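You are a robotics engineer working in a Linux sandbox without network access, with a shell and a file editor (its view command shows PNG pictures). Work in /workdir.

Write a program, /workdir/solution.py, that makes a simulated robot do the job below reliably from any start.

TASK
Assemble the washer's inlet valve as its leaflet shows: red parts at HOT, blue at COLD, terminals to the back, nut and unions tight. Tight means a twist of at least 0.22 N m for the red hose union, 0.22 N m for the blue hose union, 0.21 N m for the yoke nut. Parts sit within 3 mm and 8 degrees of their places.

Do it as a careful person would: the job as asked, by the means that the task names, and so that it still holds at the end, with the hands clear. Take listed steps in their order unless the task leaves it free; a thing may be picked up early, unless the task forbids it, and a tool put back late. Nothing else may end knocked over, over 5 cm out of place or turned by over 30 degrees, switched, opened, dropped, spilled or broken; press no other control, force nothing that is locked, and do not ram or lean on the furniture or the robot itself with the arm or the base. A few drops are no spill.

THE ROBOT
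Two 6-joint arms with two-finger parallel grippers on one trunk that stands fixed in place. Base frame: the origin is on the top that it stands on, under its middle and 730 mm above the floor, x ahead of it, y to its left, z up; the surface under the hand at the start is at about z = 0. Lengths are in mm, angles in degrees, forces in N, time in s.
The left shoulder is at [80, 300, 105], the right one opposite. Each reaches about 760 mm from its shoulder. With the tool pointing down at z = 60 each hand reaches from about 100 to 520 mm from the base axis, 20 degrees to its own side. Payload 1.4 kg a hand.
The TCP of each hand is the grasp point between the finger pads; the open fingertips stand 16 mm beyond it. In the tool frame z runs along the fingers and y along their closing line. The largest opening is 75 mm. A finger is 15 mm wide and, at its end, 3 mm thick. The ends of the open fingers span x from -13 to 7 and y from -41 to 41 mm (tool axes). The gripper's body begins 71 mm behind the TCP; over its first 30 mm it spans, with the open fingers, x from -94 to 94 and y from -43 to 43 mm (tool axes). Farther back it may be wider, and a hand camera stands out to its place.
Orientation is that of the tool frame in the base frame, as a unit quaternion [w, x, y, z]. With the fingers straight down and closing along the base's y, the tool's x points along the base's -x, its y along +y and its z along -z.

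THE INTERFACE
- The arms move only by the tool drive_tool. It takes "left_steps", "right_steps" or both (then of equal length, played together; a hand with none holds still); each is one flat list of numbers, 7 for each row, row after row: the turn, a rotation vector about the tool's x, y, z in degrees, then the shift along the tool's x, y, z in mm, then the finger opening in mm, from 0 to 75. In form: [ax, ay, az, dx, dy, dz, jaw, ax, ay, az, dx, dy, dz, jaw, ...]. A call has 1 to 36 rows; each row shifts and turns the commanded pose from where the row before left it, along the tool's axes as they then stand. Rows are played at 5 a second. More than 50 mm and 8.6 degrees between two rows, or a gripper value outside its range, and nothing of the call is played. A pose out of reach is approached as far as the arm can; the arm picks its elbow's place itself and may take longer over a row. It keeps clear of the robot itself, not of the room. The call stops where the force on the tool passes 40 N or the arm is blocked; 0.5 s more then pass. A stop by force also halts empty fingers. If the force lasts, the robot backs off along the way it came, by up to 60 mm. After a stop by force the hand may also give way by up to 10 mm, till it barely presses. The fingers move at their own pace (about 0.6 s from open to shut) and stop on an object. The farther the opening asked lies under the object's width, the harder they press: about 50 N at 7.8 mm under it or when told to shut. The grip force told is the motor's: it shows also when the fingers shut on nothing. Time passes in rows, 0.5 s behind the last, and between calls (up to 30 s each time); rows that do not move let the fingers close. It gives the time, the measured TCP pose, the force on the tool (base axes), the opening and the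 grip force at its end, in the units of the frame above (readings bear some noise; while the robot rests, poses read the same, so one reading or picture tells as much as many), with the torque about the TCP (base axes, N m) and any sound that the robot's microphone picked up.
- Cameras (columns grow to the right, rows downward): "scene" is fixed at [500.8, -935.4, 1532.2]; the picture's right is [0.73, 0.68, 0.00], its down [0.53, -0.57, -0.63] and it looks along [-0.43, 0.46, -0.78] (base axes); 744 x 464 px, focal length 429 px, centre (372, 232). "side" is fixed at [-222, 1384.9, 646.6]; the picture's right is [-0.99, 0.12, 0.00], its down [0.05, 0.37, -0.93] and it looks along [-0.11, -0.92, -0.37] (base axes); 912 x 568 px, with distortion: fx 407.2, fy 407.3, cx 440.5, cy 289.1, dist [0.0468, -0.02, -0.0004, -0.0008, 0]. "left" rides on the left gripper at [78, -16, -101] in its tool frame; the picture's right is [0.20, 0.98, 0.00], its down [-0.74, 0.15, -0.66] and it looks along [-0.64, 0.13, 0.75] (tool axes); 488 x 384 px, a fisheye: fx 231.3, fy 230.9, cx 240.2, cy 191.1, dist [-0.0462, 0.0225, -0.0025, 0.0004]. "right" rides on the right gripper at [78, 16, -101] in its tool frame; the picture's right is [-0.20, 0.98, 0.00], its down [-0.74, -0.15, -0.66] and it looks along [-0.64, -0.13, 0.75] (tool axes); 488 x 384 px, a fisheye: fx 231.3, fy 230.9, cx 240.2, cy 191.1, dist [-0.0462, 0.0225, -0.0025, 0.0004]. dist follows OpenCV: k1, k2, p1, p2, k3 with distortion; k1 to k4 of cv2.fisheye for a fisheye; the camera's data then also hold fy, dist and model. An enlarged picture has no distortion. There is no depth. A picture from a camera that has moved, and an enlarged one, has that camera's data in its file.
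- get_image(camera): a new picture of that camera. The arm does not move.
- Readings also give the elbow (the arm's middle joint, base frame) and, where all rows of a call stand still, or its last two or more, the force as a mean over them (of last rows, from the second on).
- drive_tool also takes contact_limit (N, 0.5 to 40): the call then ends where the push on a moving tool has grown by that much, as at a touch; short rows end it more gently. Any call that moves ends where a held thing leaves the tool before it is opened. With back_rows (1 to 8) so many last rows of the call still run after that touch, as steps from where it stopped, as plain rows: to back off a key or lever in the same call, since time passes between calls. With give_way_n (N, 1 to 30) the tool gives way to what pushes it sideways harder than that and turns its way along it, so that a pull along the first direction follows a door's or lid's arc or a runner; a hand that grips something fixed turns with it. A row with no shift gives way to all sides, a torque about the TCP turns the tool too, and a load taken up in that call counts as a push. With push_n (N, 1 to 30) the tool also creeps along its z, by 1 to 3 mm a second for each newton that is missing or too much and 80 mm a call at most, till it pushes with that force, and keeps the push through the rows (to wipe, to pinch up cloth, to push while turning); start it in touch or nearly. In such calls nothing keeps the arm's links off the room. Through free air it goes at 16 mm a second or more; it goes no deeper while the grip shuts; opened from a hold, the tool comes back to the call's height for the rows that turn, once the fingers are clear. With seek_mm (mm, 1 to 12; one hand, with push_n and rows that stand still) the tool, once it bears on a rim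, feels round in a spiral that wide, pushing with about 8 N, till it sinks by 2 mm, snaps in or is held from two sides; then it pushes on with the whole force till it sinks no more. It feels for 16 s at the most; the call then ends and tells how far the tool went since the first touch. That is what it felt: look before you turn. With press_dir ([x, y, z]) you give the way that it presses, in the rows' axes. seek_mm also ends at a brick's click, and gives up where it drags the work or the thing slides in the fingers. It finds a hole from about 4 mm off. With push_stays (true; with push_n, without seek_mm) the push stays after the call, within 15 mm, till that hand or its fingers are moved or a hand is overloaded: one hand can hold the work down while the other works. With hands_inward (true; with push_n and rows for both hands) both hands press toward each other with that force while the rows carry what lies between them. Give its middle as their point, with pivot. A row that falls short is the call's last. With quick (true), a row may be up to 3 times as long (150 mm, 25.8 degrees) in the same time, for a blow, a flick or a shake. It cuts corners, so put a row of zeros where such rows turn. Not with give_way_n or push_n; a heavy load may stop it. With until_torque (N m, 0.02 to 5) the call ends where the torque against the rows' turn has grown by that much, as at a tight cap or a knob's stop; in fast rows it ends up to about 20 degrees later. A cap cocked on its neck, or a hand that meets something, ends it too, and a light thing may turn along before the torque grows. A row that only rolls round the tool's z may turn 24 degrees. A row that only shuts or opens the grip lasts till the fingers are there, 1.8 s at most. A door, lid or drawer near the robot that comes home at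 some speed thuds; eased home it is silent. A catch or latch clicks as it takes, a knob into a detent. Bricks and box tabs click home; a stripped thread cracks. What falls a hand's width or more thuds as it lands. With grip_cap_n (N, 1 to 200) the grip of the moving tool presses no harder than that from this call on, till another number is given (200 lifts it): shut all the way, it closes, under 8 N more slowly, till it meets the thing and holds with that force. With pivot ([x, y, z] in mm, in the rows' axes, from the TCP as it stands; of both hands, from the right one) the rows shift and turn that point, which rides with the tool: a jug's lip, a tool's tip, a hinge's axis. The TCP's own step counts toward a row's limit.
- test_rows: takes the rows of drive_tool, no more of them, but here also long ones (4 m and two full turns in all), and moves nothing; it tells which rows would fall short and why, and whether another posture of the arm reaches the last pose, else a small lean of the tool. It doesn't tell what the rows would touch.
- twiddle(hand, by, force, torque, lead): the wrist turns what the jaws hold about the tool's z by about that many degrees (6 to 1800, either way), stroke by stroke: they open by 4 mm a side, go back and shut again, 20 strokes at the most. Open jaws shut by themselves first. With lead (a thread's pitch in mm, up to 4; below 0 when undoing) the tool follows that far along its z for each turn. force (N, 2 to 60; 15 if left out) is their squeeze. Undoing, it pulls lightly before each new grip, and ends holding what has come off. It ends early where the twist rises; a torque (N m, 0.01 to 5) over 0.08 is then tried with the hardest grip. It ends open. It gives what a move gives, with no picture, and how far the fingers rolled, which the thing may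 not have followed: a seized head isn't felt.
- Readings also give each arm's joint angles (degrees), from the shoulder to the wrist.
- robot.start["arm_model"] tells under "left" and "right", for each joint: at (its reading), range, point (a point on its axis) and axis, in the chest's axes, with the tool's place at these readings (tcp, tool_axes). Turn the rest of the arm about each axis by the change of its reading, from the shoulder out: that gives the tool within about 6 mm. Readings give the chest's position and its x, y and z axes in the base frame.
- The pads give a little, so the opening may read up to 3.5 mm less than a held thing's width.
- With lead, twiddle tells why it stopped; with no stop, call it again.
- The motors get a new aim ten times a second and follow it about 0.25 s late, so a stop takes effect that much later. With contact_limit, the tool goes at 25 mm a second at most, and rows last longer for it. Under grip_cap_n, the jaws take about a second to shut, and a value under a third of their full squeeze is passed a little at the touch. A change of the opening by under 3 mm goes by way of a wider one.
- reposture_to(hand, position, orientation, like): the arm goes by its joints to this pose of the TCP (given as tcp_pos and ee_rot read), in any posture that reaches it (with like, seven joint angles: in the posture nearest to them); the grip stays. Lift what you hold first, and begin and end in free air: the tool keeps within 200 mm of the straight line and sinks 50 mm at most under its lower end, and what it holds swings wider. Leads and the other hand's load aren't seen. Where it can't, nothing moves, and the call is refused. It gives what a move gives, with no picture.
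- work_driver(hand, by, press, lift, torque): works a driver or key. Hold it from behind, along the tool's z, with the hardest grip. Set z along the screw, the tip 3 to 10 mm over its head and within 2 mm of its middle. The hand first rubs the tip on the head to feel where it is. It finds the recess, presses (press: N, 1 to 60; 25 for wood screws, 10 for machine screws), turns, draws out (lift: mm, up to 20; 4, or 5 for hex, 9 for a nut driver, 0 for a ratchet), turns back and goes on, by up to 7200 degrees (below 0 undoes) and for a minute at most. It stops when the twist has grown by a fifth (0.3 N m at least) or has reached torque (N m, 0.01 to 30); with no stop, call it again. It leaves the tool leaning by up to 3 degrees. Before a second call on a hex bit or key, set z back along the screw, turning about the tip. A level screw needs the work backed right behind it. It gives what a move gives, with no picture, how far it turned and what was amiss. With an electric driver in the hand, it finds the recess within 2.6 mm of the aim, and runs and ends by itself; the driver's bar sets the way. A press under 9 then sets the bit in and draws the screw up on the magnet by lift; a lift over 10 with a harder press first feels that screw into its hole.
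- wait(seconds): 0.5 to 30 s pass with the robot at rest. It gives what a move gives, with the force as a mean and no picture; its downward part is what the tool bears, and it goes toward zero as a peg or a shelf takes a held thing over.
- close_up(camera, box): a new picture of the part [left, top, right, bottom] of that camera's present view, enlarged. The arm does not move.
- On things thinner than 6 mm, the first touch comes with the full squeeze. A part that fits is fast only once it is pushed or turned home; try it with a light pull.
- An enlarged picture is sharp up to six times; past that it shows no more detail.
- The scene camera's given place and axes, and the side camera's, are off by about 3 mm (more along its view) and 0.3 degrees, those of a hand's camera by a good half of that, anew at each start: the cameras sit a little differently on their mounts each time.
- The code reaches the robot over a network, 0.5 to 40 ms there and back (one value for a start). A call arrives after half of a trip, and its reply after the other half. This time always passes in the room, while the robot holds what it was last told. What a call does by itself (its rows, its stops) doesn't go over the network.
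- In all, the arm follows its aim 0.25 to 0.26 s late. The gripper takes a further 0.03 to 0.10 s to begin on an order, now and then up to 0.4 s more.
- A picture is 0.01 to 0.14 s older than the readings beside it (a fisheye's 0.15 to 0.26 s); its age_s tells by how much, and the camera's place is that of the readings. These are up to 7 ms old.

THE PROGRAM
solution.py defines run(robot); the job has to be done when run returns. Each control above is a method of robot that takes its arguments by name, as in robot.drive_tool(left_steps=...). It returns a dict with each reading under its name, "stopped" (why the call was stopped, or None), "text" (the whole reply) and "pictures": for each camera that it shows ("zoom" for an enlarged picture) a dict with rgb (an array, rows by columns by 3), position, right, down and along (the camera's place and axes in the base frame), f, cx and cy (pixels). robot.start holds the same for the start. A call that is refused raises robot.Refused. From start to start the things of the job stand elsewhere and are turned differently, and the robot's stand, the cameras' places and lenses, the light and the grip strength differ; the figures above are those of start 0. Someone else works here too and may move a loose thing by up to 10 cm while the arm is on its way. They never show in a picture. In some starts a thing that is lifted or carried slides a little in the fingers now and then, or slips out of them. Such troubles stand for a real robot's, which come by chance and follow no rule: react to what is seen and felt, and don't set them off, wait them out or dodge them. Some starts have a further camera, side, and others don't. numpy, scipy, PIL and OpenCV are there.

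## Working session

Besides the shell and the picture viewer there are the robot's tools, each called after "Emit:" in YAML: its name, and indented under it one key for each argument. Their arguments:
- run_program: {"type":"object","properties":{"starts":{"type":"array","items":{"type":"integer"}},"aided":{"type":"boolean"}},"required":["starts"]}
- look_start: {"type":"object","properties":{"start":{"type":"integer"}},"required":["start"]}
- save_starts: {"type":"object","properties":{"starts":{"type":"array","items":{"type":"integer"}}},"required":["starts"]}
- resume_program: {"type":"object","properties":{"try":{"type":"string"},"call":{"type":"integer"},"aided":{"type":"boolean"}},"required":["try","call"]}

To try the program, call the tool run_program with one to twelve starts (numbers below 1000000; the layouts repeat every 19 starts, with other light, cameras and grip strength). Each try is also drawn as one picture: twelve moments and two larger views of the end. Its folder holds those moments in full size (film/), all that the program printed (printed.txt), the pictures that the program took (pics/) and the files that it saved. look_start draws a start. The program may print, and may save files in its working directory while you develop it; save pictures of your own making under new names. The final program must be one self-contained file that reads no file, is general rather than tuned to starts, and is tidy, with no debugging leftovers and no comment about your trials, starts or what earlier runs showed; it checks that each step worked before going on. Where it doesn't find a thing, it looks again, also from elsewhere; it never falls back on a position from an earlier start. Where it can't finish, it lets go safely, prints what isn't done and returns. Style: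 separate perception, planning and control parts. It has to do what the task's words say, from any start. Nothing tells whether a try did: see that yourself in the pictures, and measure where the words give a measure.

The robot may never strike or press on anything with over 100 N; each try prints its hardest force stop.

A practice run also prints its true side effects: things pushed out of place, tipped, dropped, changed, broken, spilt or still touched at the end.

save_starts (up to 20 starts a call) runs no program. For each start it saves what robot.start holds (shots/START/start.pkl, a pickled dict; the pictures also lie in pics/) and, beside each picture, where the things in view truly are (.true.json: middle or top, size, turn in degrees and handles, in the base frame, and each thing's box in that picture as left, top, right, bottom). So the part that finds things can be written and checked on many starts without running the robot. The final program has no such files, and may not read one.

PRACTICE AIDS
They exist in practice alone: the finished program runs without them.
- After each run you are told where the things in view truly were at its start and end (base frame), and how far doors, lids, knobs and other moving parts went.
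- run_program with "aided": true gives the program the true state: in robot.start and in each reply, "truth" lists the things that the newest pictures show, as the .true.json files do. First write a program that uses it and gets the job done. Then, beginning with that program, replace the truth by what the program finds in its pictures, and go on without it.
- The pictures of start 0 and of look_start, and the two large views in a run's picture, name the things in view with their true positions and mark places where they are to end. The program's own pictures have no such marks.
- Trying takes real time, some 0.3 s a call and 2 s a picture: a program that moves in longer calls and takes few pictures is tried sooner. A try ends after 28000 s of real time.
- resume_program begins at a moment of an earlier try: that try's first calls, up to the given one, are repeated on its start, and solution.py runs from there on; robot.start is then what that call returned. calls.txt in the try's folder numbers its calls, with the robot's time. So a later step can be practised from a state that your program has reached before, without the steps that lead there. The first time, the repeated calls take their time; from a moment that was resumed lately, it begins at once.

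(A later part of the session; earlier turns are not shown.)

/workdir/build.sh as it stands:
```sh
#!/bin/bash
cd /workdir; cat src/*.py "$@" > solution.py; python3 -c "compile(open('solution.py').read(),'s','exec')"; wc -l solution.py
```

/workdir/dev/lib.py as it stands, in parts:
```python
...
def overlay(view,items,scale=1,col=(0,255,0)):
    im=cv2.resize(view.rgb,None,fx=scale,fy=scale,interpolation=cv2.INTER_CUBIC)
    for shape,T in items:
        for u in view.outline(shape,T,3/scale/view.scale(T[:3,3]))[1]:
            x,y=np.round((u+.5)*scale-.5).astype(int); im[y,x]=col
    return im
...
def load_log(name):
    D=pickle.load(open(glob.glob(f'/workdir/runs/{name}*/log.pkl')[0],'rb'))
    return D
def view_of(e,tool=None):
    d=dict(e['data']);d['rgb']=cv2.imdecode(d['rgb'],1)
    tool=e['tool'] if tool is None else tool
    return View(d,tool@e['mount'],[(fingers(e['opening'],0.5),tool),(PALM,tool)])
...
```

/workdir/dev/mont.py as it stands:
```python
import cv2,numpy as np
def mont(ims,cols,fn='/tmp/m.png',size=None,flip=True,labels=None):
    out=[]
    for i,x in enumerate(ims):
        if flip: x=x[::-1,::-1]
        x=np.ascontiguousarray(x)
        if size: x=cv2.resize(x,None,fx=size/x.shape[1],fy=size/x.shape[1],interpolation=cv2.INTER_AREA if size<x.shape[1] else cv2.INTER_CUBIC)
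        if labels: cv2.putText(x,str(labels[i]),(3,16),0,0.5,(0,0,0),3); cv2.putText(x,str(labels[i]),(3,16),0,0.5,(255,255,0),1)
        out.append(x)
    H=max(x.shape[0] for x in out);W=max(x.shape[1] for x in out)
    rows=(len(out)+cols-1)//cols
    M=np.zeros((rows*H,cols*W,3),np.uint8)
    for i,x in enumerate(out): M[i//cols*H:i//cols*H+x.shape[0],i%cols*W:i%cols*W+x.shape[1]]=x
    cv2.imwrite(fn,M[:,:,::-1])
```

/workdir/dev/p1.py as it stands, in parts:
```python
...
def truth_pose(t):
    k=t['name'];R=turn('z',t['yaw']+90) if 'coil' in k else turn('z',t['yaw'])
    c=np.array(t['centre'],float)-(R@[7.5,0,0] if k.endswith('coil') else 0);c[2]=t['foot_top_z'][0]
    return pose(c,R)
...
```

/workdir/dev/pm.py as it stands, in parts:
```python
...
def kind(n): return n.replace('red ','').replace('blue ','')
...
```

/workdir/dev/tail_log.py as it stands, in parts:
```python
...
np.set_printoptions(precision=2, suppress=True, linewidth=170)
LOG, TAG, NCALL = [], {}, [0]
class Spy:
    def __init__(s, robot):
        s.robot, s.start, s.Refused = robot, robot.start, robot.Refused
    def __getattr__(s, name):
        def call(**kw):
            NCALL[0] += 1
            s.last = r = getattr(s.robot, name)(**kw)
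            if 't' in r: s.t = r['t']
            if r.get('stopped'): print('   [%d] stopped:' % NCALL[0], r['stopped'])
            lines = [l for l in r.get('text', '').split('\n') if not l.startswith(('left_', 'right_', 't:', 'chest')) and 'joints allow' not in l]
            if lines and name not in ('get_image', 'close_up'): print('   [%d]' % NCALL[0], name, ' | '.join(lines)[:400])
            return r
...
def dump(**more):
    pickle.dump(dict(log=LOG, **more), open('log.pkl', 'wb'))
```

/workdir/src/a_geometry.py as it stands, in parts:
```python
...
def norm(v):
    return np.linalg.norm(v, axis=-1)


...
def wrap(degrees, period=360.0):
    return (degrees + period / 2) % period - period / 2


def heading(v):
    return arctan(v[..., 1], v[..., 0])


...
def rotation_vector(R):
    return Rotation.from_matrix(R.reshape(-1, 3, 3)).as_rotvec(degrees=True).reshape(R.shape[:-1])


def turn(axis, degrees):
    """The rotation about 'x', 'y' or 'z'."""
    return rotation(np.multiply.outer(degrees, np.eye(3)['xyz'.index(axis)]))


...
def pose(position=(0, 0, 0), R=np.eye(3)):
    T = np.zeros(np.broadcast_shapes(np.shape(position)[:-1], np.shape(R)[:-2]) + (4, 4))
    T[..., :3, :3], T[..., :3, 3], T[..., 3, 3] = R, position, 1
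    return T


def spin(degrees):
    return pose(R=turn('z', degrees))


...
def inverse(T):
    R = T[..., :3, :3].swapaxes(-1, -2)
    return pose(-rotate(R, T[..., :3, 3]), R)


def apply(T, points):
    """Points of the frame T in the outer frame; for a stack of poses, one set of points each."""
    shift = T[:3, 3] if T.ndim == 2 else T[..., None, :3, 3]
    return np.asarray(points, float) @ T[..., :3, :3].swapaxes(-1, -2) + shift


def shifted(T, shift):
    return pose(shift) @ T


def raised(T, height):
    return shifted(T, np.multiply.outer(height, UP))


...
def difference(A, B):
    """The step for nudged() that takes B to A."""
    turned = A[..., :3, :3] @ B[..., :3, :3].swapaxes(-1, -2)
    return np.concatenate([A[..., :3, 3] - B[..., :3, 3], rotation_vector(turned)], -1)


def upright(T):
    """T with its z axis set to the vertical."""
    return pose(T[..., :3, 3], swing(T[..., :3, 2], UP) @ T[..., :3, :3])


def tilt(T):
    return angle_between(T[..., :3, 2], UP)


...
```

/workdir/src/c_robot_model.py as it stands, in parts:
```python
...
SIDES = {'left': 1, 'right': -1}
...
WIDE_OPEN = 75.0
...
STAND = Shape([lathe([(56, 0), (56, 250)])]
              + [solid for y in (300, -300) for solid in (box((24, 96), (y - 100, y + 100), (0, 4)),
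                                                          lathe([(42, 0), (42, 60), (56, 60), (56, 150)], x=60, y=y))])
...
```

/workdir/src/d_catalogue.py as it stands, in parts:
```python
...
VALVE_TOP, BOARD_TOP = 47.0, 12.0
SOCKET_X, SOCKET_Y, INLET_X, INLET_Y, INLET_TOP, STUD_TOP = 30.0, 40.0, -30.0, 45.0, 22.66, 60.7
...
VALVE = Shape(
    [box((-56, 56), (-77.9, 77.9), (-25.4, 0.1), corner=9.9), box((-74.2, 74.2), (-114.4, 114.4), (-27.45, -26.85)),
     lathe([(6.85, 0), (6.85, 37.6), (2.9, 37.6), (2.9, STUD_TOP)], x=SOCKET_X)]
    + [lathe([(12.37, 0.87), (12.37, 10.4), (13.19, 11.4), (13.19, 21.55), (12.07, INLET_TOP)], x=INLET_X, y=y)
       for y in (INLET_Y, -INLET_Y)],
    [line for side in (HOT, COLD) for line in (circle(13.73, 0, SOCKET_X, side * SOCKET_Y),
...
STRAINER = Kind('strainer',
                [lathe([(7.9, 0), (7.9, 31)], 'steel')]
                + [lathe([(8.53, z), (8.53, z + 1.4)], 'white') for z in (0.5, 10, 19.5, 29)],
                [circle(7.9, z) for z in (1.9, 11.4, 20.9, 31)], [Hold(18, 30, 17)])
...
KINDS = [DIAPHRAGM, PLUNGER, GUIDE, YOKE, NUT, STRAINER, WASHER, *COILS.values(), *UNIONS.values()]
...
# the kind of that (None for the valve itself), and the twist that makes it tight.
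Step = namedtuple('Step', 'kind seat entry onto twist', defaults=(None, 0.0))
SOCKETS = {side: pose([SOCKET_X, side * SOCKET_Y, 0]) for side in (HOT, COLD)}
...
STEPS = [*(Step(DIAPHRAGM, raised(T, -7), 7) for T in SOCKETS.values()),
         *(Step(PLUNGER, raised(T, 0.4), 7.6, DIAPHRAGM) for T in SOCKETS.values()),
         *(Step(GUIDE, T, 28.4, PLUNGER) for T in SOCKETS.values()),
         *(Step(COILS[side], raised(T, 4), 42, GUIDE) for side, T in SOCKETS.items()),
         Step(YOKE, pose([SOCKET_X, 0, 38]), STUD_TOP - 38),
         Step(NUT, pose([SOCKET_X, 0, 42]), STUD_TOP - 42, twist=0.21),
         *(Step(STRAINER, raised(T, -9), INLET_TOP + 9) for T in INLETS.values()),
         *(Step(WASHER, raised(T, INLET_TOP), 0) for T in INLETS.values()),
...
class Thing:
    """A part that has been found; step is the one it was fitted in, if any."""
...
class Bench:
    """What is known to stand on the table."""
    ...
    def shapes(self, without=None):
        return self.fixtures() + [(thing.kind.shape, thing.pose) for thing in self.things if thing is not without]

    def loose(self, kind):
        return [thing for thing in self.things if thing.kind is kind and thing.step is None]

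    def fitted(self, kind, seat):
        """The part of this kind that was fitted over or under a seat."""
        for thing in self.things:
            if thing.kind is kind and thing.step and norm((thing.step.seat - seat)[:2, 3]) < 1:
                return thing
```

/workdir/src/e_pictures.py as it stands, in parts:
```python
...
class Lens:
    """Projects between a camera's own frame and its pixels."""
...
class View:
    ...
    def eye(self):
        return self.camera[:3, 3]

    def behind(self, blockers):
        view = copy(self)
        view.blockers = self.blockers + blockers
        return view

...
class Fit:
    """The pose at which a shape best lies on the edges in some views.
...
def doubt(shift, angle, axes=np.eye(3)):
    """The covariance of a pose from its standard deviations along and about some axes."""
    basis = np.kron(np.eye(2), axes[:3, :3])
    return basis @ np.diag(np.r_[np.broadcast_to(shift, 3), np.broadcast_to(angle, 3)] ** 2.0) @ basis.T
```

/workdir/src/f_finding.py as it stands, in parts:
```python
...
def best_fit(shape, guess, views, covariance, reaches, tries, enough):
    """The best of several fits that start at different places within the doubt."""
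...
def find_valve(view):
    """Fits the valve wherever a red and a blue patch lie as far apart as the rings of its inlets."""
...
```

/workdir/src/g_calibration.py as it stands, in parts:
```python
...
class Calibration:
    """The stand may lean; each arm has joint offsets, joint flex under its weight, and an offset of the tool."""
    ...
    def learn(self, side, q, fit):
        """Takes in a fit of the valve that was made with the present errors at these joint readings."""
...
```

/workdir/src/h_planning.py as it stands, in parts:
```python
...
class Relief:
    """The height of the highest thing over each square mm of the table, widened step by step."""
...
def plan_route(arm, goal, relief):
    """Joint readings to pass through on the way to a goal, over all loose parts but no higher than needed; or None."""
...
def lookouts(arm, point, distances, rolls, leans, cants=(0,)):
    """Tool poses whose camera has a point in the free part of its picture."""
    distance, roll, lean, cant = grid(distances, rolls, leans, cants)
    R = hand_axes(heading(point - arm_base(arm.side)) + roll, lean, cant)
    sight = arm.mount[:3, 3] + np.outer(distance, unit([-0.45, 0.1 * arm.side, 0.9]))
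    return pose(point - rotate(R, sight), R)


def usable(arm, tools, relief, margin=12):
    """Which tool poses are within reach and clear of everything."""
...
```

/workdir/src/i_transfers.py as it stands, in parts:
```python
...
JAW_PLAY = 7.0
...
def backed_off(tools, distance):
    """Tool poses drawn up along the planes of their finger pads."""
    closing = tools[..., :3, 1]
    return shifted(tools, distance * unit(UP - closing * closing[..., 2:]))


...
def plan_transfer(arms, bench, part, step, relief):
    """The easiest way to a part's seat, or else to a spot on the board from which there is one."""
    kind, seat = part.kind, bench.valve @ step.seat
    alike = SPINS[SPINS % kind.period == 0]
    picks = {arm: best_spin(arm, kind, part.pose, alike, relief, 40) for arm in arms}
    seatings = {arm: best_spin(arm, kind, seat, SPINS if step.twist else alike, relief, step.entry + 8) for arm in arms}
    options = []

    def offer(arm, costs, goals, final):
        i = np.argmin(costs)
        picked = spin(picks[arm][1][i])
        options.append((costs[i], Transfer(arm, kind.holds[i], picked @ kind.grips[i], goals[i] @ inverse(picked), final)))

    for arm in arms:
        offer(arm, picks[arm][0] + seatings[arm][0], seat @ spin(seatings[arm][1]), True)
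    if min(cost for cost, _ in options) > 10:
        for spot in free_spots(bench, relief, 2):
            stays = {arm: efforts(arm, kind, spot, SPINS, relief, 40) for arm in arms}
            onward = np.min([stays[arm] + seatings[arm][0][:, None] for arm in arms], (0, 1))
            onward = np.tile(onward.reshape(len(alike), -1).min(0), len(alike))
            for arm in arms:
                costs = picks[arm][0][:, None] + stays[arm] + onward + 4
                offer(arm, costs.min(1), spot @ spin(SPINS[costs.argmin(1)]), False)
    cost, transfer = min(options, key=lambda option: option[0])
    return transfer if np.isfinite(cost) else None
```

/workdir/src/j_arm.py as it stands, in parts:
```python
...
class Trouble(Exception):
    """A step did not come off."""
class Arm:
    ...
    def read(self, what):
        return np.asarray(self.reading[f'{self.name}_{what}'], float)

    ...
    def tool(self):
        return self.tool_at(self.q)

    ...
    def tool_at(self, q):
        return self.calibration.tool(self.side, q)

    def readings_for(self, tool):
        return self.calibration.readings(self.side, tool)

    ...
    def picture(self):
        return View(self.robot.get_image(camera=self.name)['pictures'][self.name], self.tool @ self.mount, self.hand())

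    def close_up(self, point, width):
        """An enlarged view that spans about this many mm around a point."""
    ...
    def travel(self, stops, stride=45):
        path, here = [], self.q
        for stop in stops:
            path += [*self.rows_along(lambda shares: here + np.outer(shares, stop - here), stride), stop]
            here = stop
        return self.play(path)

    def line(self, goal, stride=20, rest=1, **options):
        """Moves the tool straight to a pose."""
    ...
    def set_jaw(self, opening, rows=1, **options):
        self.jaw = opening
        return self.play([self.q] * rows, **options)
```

```bash
cd /workdir; export OMP_NUM_THREADS=1 OPENBLAS_NUM_THREADS=1
python3 - <<'E'
p='/workdir/src/d_catalogue.py';s=open(p).read()
s=s.replace("""Step = namedtuple('Step', 'kind seat entry onto twist', defaults=(None, 0.0))""","""Step = namedtuple('Step', 'kind seat entry onto twist drop', defaults=(None, 0.0, 0.0))""")
s=s.replace("""Step(STRAINER, raised(T, -9), INLET_TOP + 9)""","""Step(STRAINER, raised(T, -9), INLET_TOP + 9, drop=16)""")
open(p,'w').write(s)
p='/workdir/src/i_transfers.py';s=open(p).read()
s=s.replace("kind, seat = part.kind, bench.valve @ step.seat","kind, seat = part.kind, raised(bench.valve @ step.seat, step.drop)")
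s=s.replace("relief, step.entry + 8)","relief, step.entry - step.drop + 8)")
open(p,'w').write(s)
p='/workdir/src/j_arm.py';s=open(p).read()
s+='''
    def go(self, tool, relief):
        """Takes the tool to a pose by a way that is clear of everything."""
        stops = plan_route(self, self.readings_for(tool), relief)
        if stops is None:
            raise Trouble('there is no clear way')
        if self.travel(stops):
            raise Trouble('a move was stopped')

    def settle(self, goal, within=0.35, tries=5):
        """Repeats a short move until the readings show the tool close to a pose."""
        for _ in range(tries):
            off = difference(goal, self.tool)
            if norm(off[:3] * [1, 1, 0.6]) < within and norm(off[3:]) < 1:
                return
            self.line(goal)


'''
open(p,'w').write(s)
E
cat > dev/x2.py <<'E'
import os, base64, zlib
def kind_named(n): return [k for k in KINDS if k.name==n][0]
def truth_pose(t):
    k=t['name'];R=turn('z',t['yaw']+90) if 'coil' in k else turn('z',t['yaw'])
    c=np.array(t['centre'],float)-(R@[7.5,0,0] if k.endswith('coil') else 0);c[2]=t['foot_top_z'][0]
    return pose(c,R)
def varied(arm, tools, count):
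    q = arm.readings_for(tools); chosen = [np.argmin(norm(q - arm.q))]
    while len(chosen) < count:
        chosen.append(np.argmax(norm(q[:, None] - q[chosen]).min(1)))
    out, here = [], arm.q
    while chosen:
        i = min(chosen, key=lambda i: norm(q[i] - here)); chosen.remove(i); out.append(tools[i]); here = q[i]
    return out
def park(arm, relief):
    arm.go(arm.tool_at(np.array([arm.side * 25, -20, 105, 70, 0, 0.])), relief)
def sight_valve(arm, cal, wide=False):
    v = arm.close_up(cal.valve[:3, 3], 230)
    f = best_fit(VALVE, cal.valve, [v], doubt(5, 1.5), (8, 4, 2, 1, .6), 12, 0.6)
    d = difference(f.pose, cal.valve)
    if f.score > 0.5: cal.learn(arm.side, arm.q, f)
    print(arm.name, 'valve', round(f.score, 2), d, 'q', arm.q)
def opening(robot):
    cal = Calibration(); arms = [Arm(robot, h, cal) for h in SIDES]
    relief = Relief([(STAND, np.eye(4))])
    TAG.update(tag='valve')
    for arm in arms:
        arm.go(lookouts(arm, np.array([400, 20, VALVE_TOP]), [330], [0], [18])[0], relief)
        f = find_valve(arm.picture()); print(arm.name, arm.tool[:3, 3], f.score, f.pose[:3, 3])
        cal.learn(arm.side, arm.q, f)
        relief = Relief(Bench(cal.valve).shapes())
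        tools = lookouts(arm, cal.valve[:3, 3], [200, 240, 290], [-70, -35, 0, 35, 70], [0, 12, 25], [-20, 0, 20])
        tools = tools[usable(arm, tools, relief, 18) & (tools[:, 2, 3] > 135)]
        for T in varied(arm, tools, 7):
            arm.go(T, relief); sight_valve(arm, cal)
        print(cal.valve[:3, 3], heading(cal.valve[:3, 0]), cal.errors[arm.side])
        park(arm, relief)
    return cal, arms
def aided_bench(robot, cal):
    bench = Bench(cal.valve); seen = robot.seen
    v = [t for t in seen.values() if 'valve' in t['name']][0]
    W = cal.valve @ inverse(pose([v['centre'][0] - 3.4, v['centre'][1], VALVE_TOP]))
    bench.things = [Thing(kind_named(t['name']), W @ truth_pose(t)) for t in seen.values() if 'valve' not in t['name']]
    return bench
def snapshot(name, robot, cal, arms, bench):
    S = dict(call=robot.base + NCALL[0], cal=cal.__dict__, mounts=[a.mount for a in arms], jaws=[a.jaw for a in arms], valve=bench.valve,
             lens=[a.lens.__dict__ for a in arms],
             things=[(t.kind.name, t.pose, None if t.step is None else [s is t.step for s in STEPS].index(True)) for t in bench.things])
    pickle.dump(S, open(f'snap_{name}.pkl', 'wb')); print('SNAP', name, S['call'], 't', getattr(robot, 't', 0), 'real', round(time.time() - T0))
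def restore(robot, S):
    cal = Calibration(); cal.__dict__.update(S['cal']); arms = []; robot.base = S['call']
    for name, mount, jaw, lens in zip(SIDES, S['mounts'], S['jaws'], S['lens']):
        a = Arm.__new__(Arm); a.robot, a.name, a.side, a.calibration, a.reading, a.jaw, a.load, a.mount = robot, name, SIDES[name], cal, robot.start, jaw, None, mount
        a.lens = Lens.__new__(Lens); a.lens.__dict__.update(lens); arms.append(a)
    bench = Bench(S['valve'])
    for n, T, i in S['things']:
        t = Thing(kind_named(n), T); t.step = None if i is None else STEPS[i]; bench.things.append(t)
    return cal, arms, bench
T0 = time.time()
def info(arm): return f"F {arm.read('contact_force')} M {arm.read('ft_torque')} w {arm.opening} ff {arm.read('finger_force')}"
def measure(arm, bench, part, cov, reaches=(2, 1, .5, .3), tries=1):
    v = arm.close_up(part.middle, part.kind.shape.radius * 2.6).behind(bench.shapes(part))
    f = best_fit(part.kind.shape, part.pose, [v], cov / 4, reaches, tries, .7)
    LOG[-1].update(fits=[(part.kind.name, f.pose)])
    print('   fit', TAG['tag'], part.kind.name, round(f.score, 2), difference(f.pose, part.pose))
    return f
def pick(arm, bench, part, tr):
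    everything = Relief(bench.shapes())
    TAG.update(tag='hover'); arm.jaw = WIDE_OPEN
    arm.go(backed_off(part.pose @ tr.grip, 35), everything)
    part.pose = measure(arm, bench, part, doubt((4, 4, 3), (.5, .5, 3)), (4, 2, 1, .5, .3), 8).pose
    arm.jaw = min(tr.hold.width + JAW_PLAY, 75)
    arm.line(backed_off(part.pose @ tr.grip, 8)); arm.set_jaw(arm.jaw, 2)
    TAG.update(tag='near')
    part.pose = measure(arm, bench, part, doubt((1.5, 1.5, 1.5), (.5, .5, 2))).pose
    goal = part.pose @ tr.grip
    arm.line(goal, contact_limit=10); arm.settle(goal, .5)
    print('   at grasp', difference(arm.tool, goal), info(arm), 'z', part.pose[2, 3])
    arm.set_jaw(0, 2, grip_cap_n=tr.hold.squeeze)
    print('   closed', difference(arm.tool, goal), info(arm))
    rel = inverse(arm.tool) @ part.pose; rel[1, 3] = 0
    arm.load, arm.load_pose = part, rel
    arm.line(raised(arm.tool, 25)); print('   lifted', info(arm))
    in_hand(arm, bench)
def in_hand(arm, bench):
    part = arm.load; part.pose = arm.tool @ arm.load_pose; TAG.update(tag='held')
    part.pose = measure(arm, bench, part, doubt((1.5, .7, 1.5), (1.5, 3, 1.5), arm.tool)).pose
    arm.load_pose = inverse(arm.tool) @ part.pose
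    print('   in hand', arm.load_pose[:3, 3], rotation_vector(arm.load_pose[:3, :3]))
def target(arm, bench, step):
    held = [(arm.load.kind.shape, arm.tool @ arm.load_pose)] if arm.load else []
    others = [(t.kind.shape, t.pose) for t in bench.things if t.step]
    TAG.update(tag='target')
    v = arm.close_up(bench.valve[:3, 3], 200).behind(held + others)
    f = Fit(VALVE, bench.valve, [v], doubt(2, .5), (3, 1.5, .8, .5)); LOG[-1].update(fits=[('valve', f.pose)])
    print('   valve', round(f.score, 2), difference(f.pose, bench.valve))
    seat = f.pose @ step.seat
    if step.onto:
        base = bench.fitted(step.onto, step.seat); guess = f.pose @ base.step.seat
        v = arm.close_up(apply(seat, [0, 0, step.entry - 5]), 60).behind(held + [(VALVE, f.pose)] + [(t.kind.shape, f.pose @ t.step.seat) for t in bench.things if t.step and t is not base])
        g = Fit(base.kind.shape, guess, [v], doubt((.7, .7, .3), 2)); LOG[-1].update(fits=[(base.kind.name, g.pose)])
        print('   onto', round(g.score, 2), difference(g.pose, guess))
        top = [0, 0, base.kind.height]
        seat = shifted(seat, (apply(g.pose, top) - apply(guess, top)) * [1, 1, 0])
    return f.pose, seat
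def aimed(arm, seat):
    now = arm.tool @ arm.load_pose
    rel = inverse(seat) @ upright(now)
    a = heading(rel[:3, 0]); p = arm.load.kind.period
    return seat @ spin(a if p < 90 else a - wrap(a, p)) @ inverse(arm.load_pose)
def release(arm, hold):
    arm.set_jaw(hold.width + JAW_PLAY, 2, grip_cap_n=200); arm.load = None
    print('   released', info(arm))
def seat_part(arm, bench, part, step, tr):
    relief = Relief(bench.shapes(part))
    arm.go(raised(aimed_from(arm, tr.goal), step.entry - step.drop + 8), relief)
    in_hand(arm, bench)
    valve, seat = target(arm, bench, step)
    goal = aimed(arm, seat)
    arm.line(raised(goal, step.entry + 2.5)); arm.settle(raised(goal, step.entry + 2.5))
    print('   above', difference(arm.tool, goal), info(arm))
    arm.close_up(apply(seat, [0, 0, step.entry]), 60)
    return valve, seat, goal
def aimed_from(arm, T):
    return T @ inverse(arm.load_pose)
def press_in(arm, bench, part, step, goal):
    for k in range(5):
        stop = arm.line(raised(goal, step.drop - 3 * (step.drop == 0)), stride=4, contact_limit=8)
        d = difference(arm.tool, goal); print('   down', d, info(arm), stop)
        if d[2] < step.drop + 2: return True
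        arm.close_up(apply(goal @ arm.load_pose, [0, 0, step.entry]), 60)
        arm.settle(raised(goal, d[2] + 2))
        print('   again', difference(arm.tool, goal), info(arm))
def check(arm, bench, part, step, valve):
    arm.line(raised(arm.tool, 25))
    TAG.update(tag='seated')
    v = arm.close_up(bench.valve[:3, 3], 200).behind([(t.kind.shape, t.pose) for t in bench.things if t.step])
    f = Fit(VALVE, valve, [v], doubt(2, .5), (3, 1.5, .8, .5)); LOG[-1].update(fits=[('valve', f.pose)])
    part.pose = f.pose @ step.seat
    measure(arm, bench, part, doubt(2, 3))
    part.pose = bench.valve @ step.seat
def install(cal, arms, bench, step):
    seat = bench.valve @ step.seat
    part = min(bench.loose(step.kind), key=lambda t: norm(t.middle - seat[:3, 3] - [0, step.seat[1, 3] * 5, 0]))
    for k in range(3):
        relief = Relief(bench.shapes(part)); tr = plan_transfer(arms, bench, part, step, relief); arm = tr.arm
        print('==', step.kind.name, arm.name, tr.final, 'lean', round(180 - tilt(tr.grip)))
        for other in arms:
            if other is not arm and abs(other.q[0] - 25 * other.side) > 5: park(other, Relief(bench.shapes()))
        pick(arm, bench, part, tr)
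        if tr.final: break
        goal = aimed_from(arm, tr.goal)
        arm.go(raised(goal, 10), relief); in_hand(arm, bench); goal = aimed_from(arm, tr.goal)
        arm.line(raised(goal, -5), stride=3, contact_limit=6); print('   staged', difference(arm.tool, goal), info(arm))
        part.pose = tr.goal; release(arm, tr.hold); arm.line(raised(arm.tool, 30))
    valve, seat, goal = seat_part(arm, bench, part, step, tr)
    if step.twist: screw(arm, bench, part, step, goal, tr)
    elif not press_in(arm, bench, part, step, goal): raise Trouble('not in')
    release(arm, tr.hold); part.step = step; part.pose = bench.valve @ step.seat
    check(arm, bench, part, step, valve)
def experiment(robot):
    if SNAP: cal, arms, bench = restore(robot, pickle.loads(zlib.decompress(base64.b64decode(SNAP))))
    else:
        cal, arms = opening(robot); bench = aided_bench(robot, cal); print(len(bench.things)); snapshot('open', robot, cal, arms, bench)
    for i in TODO:
        install(cal, arms, bench, STEPS[i]); snapshot(i, robot, cal, arms, bench)
def run(robot):
    try: experiment(Spy(robot))
    except Exception: print(traceback.format_exc())
    dump()
SNAP = None
TODO = range(9)
E
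python3 - <<'E'
p='/workdir/dev/tail_log.py';s=open(p).read()
s=s.replace("s.robot, s.start, s.Refused = robot, robot.start, robot.Refused","s.robot, s.start, s.Refused, s.base = robot, robot.start, robot.Refused, 0\n        s.seen = {(t['name'], tuple(t['centre'])): t for t in robot.start.get('truth', [])}")
s=s.replace("            if 't' in r: s.t = r['t']\n","            if 't' in r: s.t = r['t']\n            s.seen.update({(t['name'], tuple(t['centre'])): t for t in r.get('truth', [])})\n")
s=s[:s.index('BLANKET')]
open(p,'w').write(s)
E
./build.sh dev/tail_log.py dev/x2.py
```

```text
1217 solution.pyTraceback (most recent call last):
  File "<stdin>", line 4, in <module>
ValueError: substring not found
```

Emit:
run_program:
  starts: [5]
  aided: true

```text
start 5: the program ran to its end; ended at 44 s after 34 calls; force stops 0; side effects: none; picture: runs/012_start5/film.png
truly, at the start (base frame, mm): diaphragm middle [172.0, 203.0, 20.0], turned 45.0 degrees; plunger middle [312.0, 455.0, 26.0], turned 177.0 degrees; plunger guide middle [295.0, 287.0, 35.0], turned -127.0 degrees; red coil middle [521.0, -253.0, 17.0], turned 119.0 degrees; strainer middle [481.0, 439.0, 28.0], turned -52.0 degrees; hose washer middle [239.0, 260.0, 22.0], turned -90.0 degrees; diaphragm middle [141.0, -66.0, 8.0], turned -53.0 degrees; plunger middle [409.0, -207.0, 26.0], turned -38.0 degrees; plunger guide middle [396.0, -265.0, 35.0], turned -112.0 degrees; blue coil middle [262.0, 408.0, 29.0], turned -84.0 degrees; strainer middle [173.0, 100.0, 28.0], turned -62.0 degrees; coil yoke middle [229.0, 145.0, 22.0], turned -90.0 degrees; red hose union middle [192.0, -209.0, 35.0], turned -175.0 degrees; blue hose union middle [341.0, 395.0, 35.0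], turned -61.0 degrees; yoke nut middle [244.0, 30.0, 21.0], turned -151.0 degrees; valve body middle [372.0, 70.0, 60.0], turned -90.0 degrees
truly, at the end (base frame, mm): diaphragm middle [172.0, 203.0, 20.0], turned 45.0 degrees; plunger middle [312.0, 455.0, 26.0], turned 177.0 degrees; plunger guide middle [295.0, 287.0, 35.0], turned -127.0 degrees; red coil middle [521.0, -253.0, 17.0], turned 119.0 degrees; strainer middle [481.0, 439.0, 28.0], turned -52.0 degrees; hose washer middle [239.0, 260.0, 22.0], turned -90.0 degrees; diaphragm middle [141.0, -66.0, 8.0], turned -53.0 degrees; plunger middle [409.0, -207.0, 26.0], turned -38.0 degrees; plunger guide middle [396.0, -265.0, 35.0], turned -112.0 degrees; blue coil middle [262.0, 408.0, 29.0], turned -84.0 degrees; strainer middle [173.0, 100.0, 28.0], turned -62.0 degrees; hose washer middle [239.0, -120.0, 22.0], turned -90.0 degrees; coil yoke middle [229.0, 145.0, 22.0], turned -90.0 degrees; red hose union middle [192.0, -209.0, 35.0], turned -175.0 degrees; blue hose union middle [341.0, 395.0, 35.0], turned -61.0 degrees; yoke nut middle [244.0, 30.0, 21.0], turned -151.0 degrees
left [295.38  87.62 208.3 ] 0.8135700262934725 [367.26  75.84  45.49]
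left valve 0.82 [-0.24 -0.8  -1.4  -0.21  0.02 -0.2 ] q [-38.07   8.22  79.31  81.12  -0.4   -2.47]
left valve 0.8 [-1.32 -0.73 -0.57 -0.48  0.17 -0.03] q [-60.14  -1.06 100.23  68.19 -27.27 -24.62]
left valve 0.83 [-0.44 -0.96 -0.52  0.06  0.02 -0.04] q [-34.21 -18.93 115.28  53.07   3.67 -29.87]
left valve 0.77 [-1.53 -0.57 -0.16  0.09  0.14 -0.37] q [-40.66 -20.93 118.33  52.39  -4.55  26.53]
left valve 0.76 [-0.11  0.04 -0.51  0.03  0.06 -0.08] q [-14.19  -3.11 100.99  67.27  27.62  23.34]
left valve 0.69 [-0.11 -0.91 -0.37 -0.01 -0.08 -0.31] q [-15.68 -10.93 110.1   60.73  24.22  80.92]
left valve 0.8 [-0.71 -1.26  0.05 -0.04  0.01 -0.04] q [-55.06  -7.17 105.37  60.22 -22.42 -79.67]
[373.02  68.33  47.  ] 0.013561944088968419 [ 0.01  0.58 -0.05 -1.38 -0.01 -0.54  0.    0.01  0.04  0.36  0.91  0.   -0.86 -0.24  0.24 -0.01 -0.21  0.02]
right [296.81 -52.54 210.66] 0.6319742442735977 [369.84  62.23  49.19]
right valve 0.74 [ 0.66  1.02 -1.04  0.14 -0.36 -0.06] q [51.16  9.6  84.82 61.77  0.5   2.38]
right valve 0.8 [-0.88  1.52  1.02  0.02 -0.03  0.23] q [58.81 26.18 69.25 65.95 17.38 40.86]
right valve 0.82 [-1.18  1.23  1.03  0.32  0.04 -0.07] q [45.5  24.68 60.8  77.4  -6.96 67.44]
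right valve 0.79 [ 1.44 -1.28 -0.08 -0.14 -0.15 -0.1 ] q [64.91 12.87 83.37 61.01 20.79 76.64]
right valve 0.65 [-0.59  1.1   0.34  0.27 -0.04 -0.08] q [ 38.46  16.21  75.98  69.95 -16.89 -42.14]
right valve 0.67 [-0.09 -0.33 -0.55 -0.32  0.02 -0.06] q [ 56.88  22.66  73.97  65.99   8.48 -63.74]
right valve 0.62 [-1.67  1.08 -0.27 -0.   -0.07  0.19] q [ 35.28   7.15  92.84  56.8  -20.71 -75.16]
[373.94  69.74  47.  ] 0.0429472904348389 [-0.42  0.67 -0.04 -0.9  -0.68 -0.61  0.    0.01 -0.04  0.65  1.99  0.   -1.2   0.11 -0.41 -0.1  -0.06 -0.03]
Traceback (most recent call last):
  File "solution.py", line 1213, in run
    try: experiment(Spy(robot))
         ~~~~~~~~~~^^^^^^^^^^^^
  File "solution.py", line 1209, in experiment
    cal, arms = opening(robot); bench = aided_bench(robot, cal); print(len(bench.things)); snapshot('open', robot, cal, arms, bench)
                                        ~~~~~~~~~~~^^^^^^^^^^^^
  File "solution.py", line 1086, in aided_bench
    v = [t for t in seen.values() if 'valve' in t['name']][0]
                    ^^^^^^^^^^^
AttributeError: 'function' object has no attribute 'values'
```

```bash
cd /workdir; export OMP_NUM_THREADS=1 OPENBLAS_NUM_THREADS=1
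python3 - <<'E'
p='/workdir/dev/tail_log.py';s=open(p).read()
s=s.replace("s.robot, s.start, s.Refused = robot, robot.start, robot.Refused","s.robot, s.start, s.Refused, s.base = robot, robot.start, robot.Refused, 0\n        s.seen = {(t['name'], tuple(t['centre'])): t for t in robot.start.get('truth', [])}")
s=s.replace("            if 't' in r: s.t = r['t']\n","            if 't' in r: s.t = r['t']\n            s.seen.update({(t['name'], tuple(t['centre'])): t for t in r.get('truth', [])})\n")
s=s.replace("LOG, TAG, NCALL = [], {}, [0]","LOG, TAG, NCALL = [], {}, [0]\nsay, OUT = print, open('out.txt', 'w')\ndef print(*a): say(*a, file=OUT, flush=True)")
open(p,'w').write(s)
E
cat > mk.sh <<'E'
#!/bin/bash
# mk.sh TAIL 'todo' [snapshot file]
cd /workdir; python3 - "$@" <<'P' > /tmp/conf.py
import sys,base64,zlib,pickle
print('TODO =',sys.argv[2])
if len(sys.argv)>3:
    b=open(sys.argv[3],'rb').read();print('SNAP =',repr(base64.b64encode(zlib.compress(b))));print('call',pickle.loads(b)['call'],file=sys.stderr)
P
./build.sh dev/tail_log.py $1 /tmp/conf.py
E
chmod +x mk.sh; ./mk.sh dev/x2.py 'range(9)'; tail -5 runs/012_start5/calls.txt
```

```text
1222 solution.py
30 37.5 s drive_tool
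31 37.5 s close_up
32 39.2 s drive_tool
33 39.2 s close_up
34 43.9 s drive_tool
```

Emit:
run_program:
  starts: [5]
  aided: true

```text
start 5: the program ran to its end; ended at 173 s after 174 calls; force stops 0; side effects: iv plunger1 is still touched; picture: runs/013_start5/film.png
truly, at the start (base frame, mm): diaphragm middle [172.0, 203.0, 20.0], turned 45.0 degrees; plunger middle [312.0, 455.0, 26.0], turned 177.0 degrees; plunger guide middle [295.0, 287.0, 35.0], turned -127.0 degrees; red coil middle [521.0, -253.0, 17.0], turned 119.0 degrees; strainer middle [481.0, 439.0, 28.0], turned -52.0 degrees; hose washer middle [239.0, 260.0, 22.0], turned -90.0 degrees; diaphragm middle [141.0, -66.0, 8.0], turned -53.0 degrees; plunger middle [409.0, -207.0, 26.0], turned -38.0 degrees; plunger guide middle [396.0, -265.0, 35.0], turned -112.0 degrees; blue coil middle [262.0, 408.0, 29.0], turned -84.0 degrees; strainer middle [173.0, 100.0, 28.0], turned -62.0 degrees; coil yoke middle [229.0, 145.0, 22.0], turned -90.0 degrees; red hose union middle [192.0, -209.0, 35.0], turned -175.0 degrees; blue hose union middle [341.0, 395.0, 35.0], turned -61.0 degrees; yoke nut middle [244.0, 30.0, 21.0], turned -151.0 degrees; valve body middle [372.0, 70.0, 60.0], turned -90.0 degrees
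truly, at the end (base frame, mm): diaphragm middle [398.0, 110.0, 48.0], turned 124.0 degrees; plunger middle [399.0, 110.0, 62.0], turned 150.0 degrees; plunger guide middle [295.0, 287.0, 35.0], turned -127.0 degrees; red coil middle [521.0, -253.0, 17.0], turned 119.0 degrees; strainer middle [481.0, 439.0, 28.0], turned -52.0 degrees; hose washer middle [239.0, 260.0, 22.0], turned -90.0 degrees; diaphragm middle [399.0, 30.0, 48.0], turned -120.0 degrees; plunger middle [393.0, 28.0, 70.0], turned -45.0 degrees; plunger guide middle [396.0, -265.0, 35.0], turned -112.0 degrees; blue coil middle [262.0, 408.0, 29.0], turned -84.0 degrees; strainer middle [173.0, 100.0, 28.0], turned -62.0 degrees; hose washer middle [239.0, -120.0, 22.0], turned -90.0 degrees; coil yoke middle [229.0, 145.0, 22.0], turned -90.0 degrees; red hose union middle [192.0, -209.0, 35.0], turned -175.0 degrees; blue hose union middle [341.0, 395.0, 35.0], turned -61.0 degrees; yoke nut middle [244.0, 30.0, 21.0], turned -151.0 degrees
```

```bash
cd /workdir; tail -n +19 runs/013_start5/out.txt | cut -c1-230; tail -3 runs/013_start5/calls.txt | cut -c1-200
```

```text
16
SNAP open 34 t 43.9 real 59
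== diaphragm left True lean 0
   fit hover diaphragm 0.8 [-1.64 -0.75 -0.   -0.16  0.7  -2.47]
   fit near diaphragm 0.71 [ 0.05  0.47  0.81 -0.1   0.31 -1.35]
   at grasp [-0.33 -0.92  0.22  0.03 -0.18  0.02] F [2.1 0.  0.4] M [ 0.    0.05 -0.03] w 23.8 ff 0.1 z 12.810735473870754
   closed [-0.23 -0.11  0.01  0.15 -0.07  0.02] F [0.  1.  0.5] M [ 0.01 -0.04 -0.01] w 15.3 ff 26.3
   lifted F [ 0.   0.6 -1.6] M [ 0.   -0.05  0.  ] w 15.3 ff 25.8
   fit held diaphragm 0.57 [-0.09  0.08 -0.27 -0.02  0.15 -0.7 ]
   in hand [ 0.69  0.07 24.47] [ -67.73 -166.49   -0.13]
   fit held diaphragm 0.54 [ 0.01  0.01 -0.01  0.04 -0.19 -0.29]
   in hand [ 0.69  0.07 24.49] [ -67.32 -166.67   -0.44]
   valve 0.7 [ 0.15  0.36 -0.11  0.08 -0.41  0.16]
   above [ 0.45 -0.05 10.82 -0.22  0.02 -0.16] F [-3.8  1.3 -0.6] M [-0.01  0.    0.03] w 15.3 ff 26.2
   [59] stopped: stopped in row 5 (left hand): the force on the tool changed by as much as was asked; the commanded pose now lies on the row's line, as far along as the tool got
   [59] drive_tool stopped in row 5 (left hand): the force on the tool changed by as much as was asked; the commanded pose now lies on the row's line, as far along as the tool got
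   down [-1.14 -0.62  0.44 -0.02 -0.25 -0.16] F [-1.8  0.5 -1.4] M [-0.02  0.    0.  ] w 15.3 ff 25.7 stopped in row 5 (left hand): the force on the tool changed by as much as was asked; the commanded pose now lies on the row's li
   released F [ 0.8  0.6 -0.1] M [ 0.01  0.03 -0.01] w 23.3 ff 0.1
   fit seated diaphragm 0.64 [-0.41  0.57  0.24 -0.54  0.38 -1.55]
SNAP 0 63 t 69.9 real 106
== diaphragm left True lean 15
   fit hover diaphragm 0.63 [-0.65 -0.66  1.74 -0.12  0.95 -1.14]
   fit near diaphragm 0.58 [ 0.79 -0.11 -0.14 -0.14 -0.03  1.  ]
   at grasp [-0.68  0.6  -0.44  0.05 -0.1   0.16] F [ 0.5 -3.7 -0.6] M [ 0.03  0.   -0.01] w 23.6 ff 0.1 z 1.601206166976397
   closed [-0.49 -0.21  0.36 -0.05 -0.1   0.03] F [ 0.2  1.  -0.6] M [ 0.03 -0.01  0.02] w 15.2 ff 25.5
   lifted F [ 0.8  0.  -2.7] M [0.02 0.01 0.01] w 15.2 ff 25.6
   fit held diaphragm 0.63 [-0.84  0.46  0.38  1.16  0.09 -0.2 ]
   in hand [ 4.77  0.33 25.03] [  63.72 -152.46   -7.  ]
   fit held diaphragm 0.54 [-0.03  0.09  0.05  0.07 -0.08 -0.29]
   in hand [ 4.85  0.33 24.96] [  64.09 -152.23   -6.94]
   valve 0.73 [-0.29  0.47  0.32 -0.36 -0.23  0.07]
   above [-0.14  0.11  9.89  0.06  0.21 -0.22] F [ 3.3 -2.3  0.8] M [ 0.03 -0.01  0.04] w 15.2 ff 26.0
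   [84] stopped: stopped in row 5 (left hand): the force on the tool changed by as much as was asked; the commanded pose now lies on the row's line, as far along as the tool got
   [84] drive_tool stopped in row 5 (left hand): the force on the tool changed by as much as was asked; the commanded pose now lies on the row's line, as far along as the tool got
   down [-0.36 -0.17  0.46 -0.43 -0.45 -0.37] F [-1.5  0.2  0.2] M [0.02 0.   0.02] w 15.2 ff 26.2 stopped in row 5 (left hand): the force on the tool changed by as much as was asked; the commanded pose now lies on the row's line,
   released F [ 0.   0.4 -0.1] M [ 0.    0.03 -0.01] w 23.2 ff 0.1
   fit seated diaphragm 0.57 [-0.12 -0.95 -0.09  0.27  0.57  0.25]
SNAP 1 88 t 94.8 real 149
== plunger left True lean 10
   fit hover plunger 0.53 [-1.    1.11 -1.49  0.4  -0.21 -0.24]
   fit near plunger 0.57 [-0.37  0.05  0.42  0.16 -0.15 -0.48]
   at grasp [ 0.15  0.11  0.34 -0.05 -0.01 -0.27] F [-1.4 -1.1  0.1] M [ 0.06 -0.02  0.01] w 16.9 ff 0.0 z 10.923209831878447
   closed [-0.44 -0.5  -0.07  0.03  0.12 -0.26] F [ 1.1 -0.2  0.8] M [ 0.   -0.02  0.02] w 8.7 ff 33.2
   lifted F [-0.1  0.4 -1.4] M [ 0.   -0.03  0.01] w 8.7 ff 32.3
   fit held plunger 0.66 [-0.12  0.09  0.73 -0.15 -0.14 -0.13]
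   in hand [ 3.28  0.14 29.63] [-170.65  -45.48   14.59]
   fit held plunger 0.51 [-0.47  0.05  0.15  0.47  4.6  -0.05]
   in hand [ 3.73  0.18 29.41] [-169.18  -45.22   21.51]
   valve 0.81 [ 0.23  0.27  0.02 -0.02 -0.36  0.01]
   onto 0.61 [-0.16  0.88  0.17  0.38  0.62  0.24]
   above [ 0.09 -0.16 10.36 -0.19 -0.06  0.18] F [ 3.  -1.8  1.1] M [0.01 0.   0.05] w 8.7 ff 33.1
   down [-0.08  0.21 -0.55 -0.14  0.05 -0.16] F [ 2.1 -1.9  5.7] M [0.02 0.   0.03] w 8.7 ff 32.3 None
   released F [ 0.4 -0.2  0.5] M [-0.01  0.02  0.01] w 16.7 ff 0.1
   fit seated plunger 0.69 [-0.09  0.39 -0.05  0.16  0.09 -0.55]
SNAP 2 116 t 121.9 real 189
== plunger right True lean 20
   fit hover plunger 0.48 [ 0.7   0.38 -2.13  0.07 -0.31 -0.77]
   fit near plunger 0.58 [-0.65  0.41  0.77  0.25 -0.22  1.39]
   at grasp [-0.14  0.24 -0.64 -0.16 -0.03  0.26] F [2.5 1.1 0.1] M [-0.03  0.02  0.01] w 17.5 ff 0.0 z 10.64475068241742
   closed [ 0.25  0.33  0.36 -0.07 -0.03  0.41] F [-0.1  0.1 -0.3] M [-0.05 -0.03 -0.03] w 8.7 ff 34.2
   lifted F [ 0.8  0.  -2.3] M [-0.02 -0.01  0.  ] w 8.7 ff 34.0
   fit held plunger 0.33 [ 2.84  0.7  -1.47 -2.81  8.18 -0.28]
   in hand [ 5.7  -0.47 32.88] [  77.88 -132.66  -18.98]
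   fit held plunger 0.37 [ 1.32 -0.06 -0.68 -0.2   0.35  0.75]
   in hand [ 4.93 -0.88 34.08] [  76.78 -132.85  -19.1 ]
   valve 0.74 [ 1.22 -0.38 -0.18  0.14 -0.08 -0.04]
   onto 0.66 [ 0.23 -0.24  0.1   0.12  0.62  0.88]
   above [ 0.84  0.96 11.64  0.02 -0.14  0.19] F [-0.9 -0.9 -1.9] M [ 0.01 -0.02  0.02] w 8.7 ff 34.0
   [140] stopped: stopped in row 4 (right hand): the force on the tool changed by as much as was asked; the commanded pose now lies on the row's line, as far along as the tool got
   [140] drive_tool stopped in row 4 (right hand): the force on the tool changed by as much as was asked; the commanded pose now lies on the row's line, as far along as the tool got
   down [ 0.48 -0.55  5.95  0.05 -0.14  0.08] F [-2.4 -3.2 -2.4] M [ 0.02 -0.01  0.01] w 8.7 ff 34.6 stopped in row 4 (right hand): the force on the tool changed by as much as was asked; the commanded pose now lies on the row's li
   again [-0.82 -1.23  6.84 -0.07  0.1  -0.07] F [2.6 3.  1. ] M [ 0.    0.03 -0.03] w 8.7 ff 33.9
   [147] stopped: stopped in row 3 (right hand): the force on the tool changed by as much as was asked; the commanded pose now lies on the row's line, as far along as the tool got
   [147] drive_tool stopped in row 3 (right hand): the force on the tool changed by as much as was asked; the commanded pose now lies on the row's line, as far along as the tool got
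   down [-0.01 -0.54  5.74 -0.02 -0.01 -0.18] F [-1.8 -3.  -0.8] M [-0.01  0.03 -0.02] w 8.7 ff 34.0 stopped in row 3 (right hand): the force on the tool changed by as much as was asked; the commanded pose now lies on the row's li
   again [-1.12  0.28  6.81 -0.2   0.3  -0.1 ] F [-2.6 -3.  -1.1] M [0.   0.01 0.03] w 8.7 ff 34.3
   [154] stopped: stopped in row 3 (right hand): the force on the tool changed by as much as was asked; the commanded pose now lies on the row's line, as far along as the tool got
   [154] drive_tool stopped in row 3 (right hand): the force on the tool changed by as much as was asked; the commanded pose now lies on the row's line, as far along as the tool got
   down [-1.11 -0.13  5.72 -0.08  0.21 -0.07] F [-1.4 -3.1 -0.2] M [0.01 0.02 0.01] w 8.7 ff 34.6 stopped in row 3 (right hand): the force on the tool changed by as much as was asked; the commanded pose now lies on the row's line,
   again [ 0.26  0.24  8.86  0.28 -0.22  0.13] F [-2.2 -3.5 -0.6] M [ 0.02 -0.01  0.01] w 8.7 ff 34.1
   [161] stopped: stopped in row 3 (right hand): the force on the tool changed by as much as was asked; the commanded pose now lies on the row's line, as far along as the tool got
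   [161] drive_tool stopped in row 3 (right hand): the force on the tool changed by as much as was asked; the commanded pose now lies on the row's line, as far along as the tool got
   down [-0.83  0.15  5.56  0.29 -0.33  0.13] F [-1.  -1.9  0.4] M [-0.01  0.01 -0.02] w 8.7 ff 34.3 stopped in row 3 (right hand): the force on the tool changed by as much as was asked; the commanded pose now lies on the row's li
   again [ 0.37 -0.54  7.84 -0.02 -0.01 -0.18] F [ 2.6  2.8 -1.2] M [ 0.01 -0.02 -0.02] w 8.7 ff 34.2
   [168] stopped: stopped in row 4 (right hand): the force on the tool changed by as much as was asked; the commanded pose now lies on the row's line, as far along as the tool got
   [168] drive_tool stopped in row 4 (right hand): the force on the tool changed by as much as was asked; the commanded pose now lies on the row's line, as far along as the tool got
   down [ 0.08 -1.16  5.77  0.23 -0.23 -0.12] F [-2.9 -2.9 -0.4] M [-0.05  0.01 -0.01] w 8.7 ff 33.9 stopped in row 4 (right hand): the force on the tool changed by as much as was asked; the commanded pose now lies on the row's li
   again [-0.4  -0.63  6.02 -0.26  0.29  0.12] F [2.8 3.7 1.3] M [-0.05  0.07  0.01] w 8.7 ff 34.3
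Traceback (most recent call last):
  File "solution.py", line 1217, in run
    try: experiment(Spy(robot))
         ~~~~~~~~~~^^^^^^^^^^^^
  File "solution.py", line 1215, in experiment
    install(cal, arms, bench, STEPS[i]); snapshot(i, robot, cal, arms, bench)
    ~~~~~~~^^^^^^^^^^^^^^^^^^^^^^^^^^^^
  File "solution.py", line 1207, in install
    elif not press_in(arm, bench, part, step, goal): raise Trouble('not in')
                                                     ^^^^^^^^^^^^^^^^^^^^^^^
<run_path>.Trouble: not in

172 171.2 s drive_tool
173 172.1 s drive_tool
174 173.1 s drive_tool
```

```bash
cd /workdir/dev; export OMP_NUM_THREADS=1 OPENBLAS_NUM_THREADS=1
cat > show.py <<'E'
from lib import *
# show.py run first:last|i,j,k [cols size nofit]
D=load_log(sys.argv[1]);L=D['log']
if len(sys.argv)==2:
    print(' '.join(f"{i}:{e['tag']}"+('/'+e['fits'][0][0].split()[-1][:5] if e.get('fits') else '') for i,e in enumerate(L)));sys.exit()
idx=[]
for a in sys.argv[2].split(','):
    idx+=list(range(*map(int,a.split(':')))) if ':' in a else [int(a)]
SH={k.name:k.shape for k in KINDS};SH['valve']=VALVE
ims=[]
for i in idx:
    e=L[i];v=view_of(e)
    ims.append(overlay(v,[(SH[n],T) for n,T in e.get('fits',[]) if len(sys.argv)<6]))
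mont(ims,int(sys.argv[3]) if len(sys.argv)>3 else 4,size=int(sys.argv[4]) if len(sys.argv)>4 else 400,labels=[f"{i} {L[i]['tag']}" for i in idx])
E
python3 show.py 013; python3 show.py 013 17,18,21,23,33,34,35,37,38,40,42,43,44,46,47,48
```

```text
0:valve 1:valve 2:valve 3:valve 4:valve 5:valve 6:valve 7:valve 8:valve 9:valve 10:valve 11:valve 12:valve 13:valve 14:valve 15:valve 16:hover/diaph 17:near/diaph 18:held/diaph 19:held/diaph 20:target/valve 21:target 22:seated/valve 23:seated/diaph 24:hover/diaph 25:near/diaph 26:held/diaph 27:held/diaph 28:target/valve 29:target 30:seated/valve 31:seated/diaph 32:hover/plung 33:near/plung 34:held/plung 35:held/plung 36:target/valve 37:target/diaph 38:target 39:seated/valve 40:seated/plung 41:hover/plung 42:near/plung 43:held/plung 44:held/plung 45:target/valve 46:target/diaph 47:target 48:target 49:target 50:target 51:target 52:target
```

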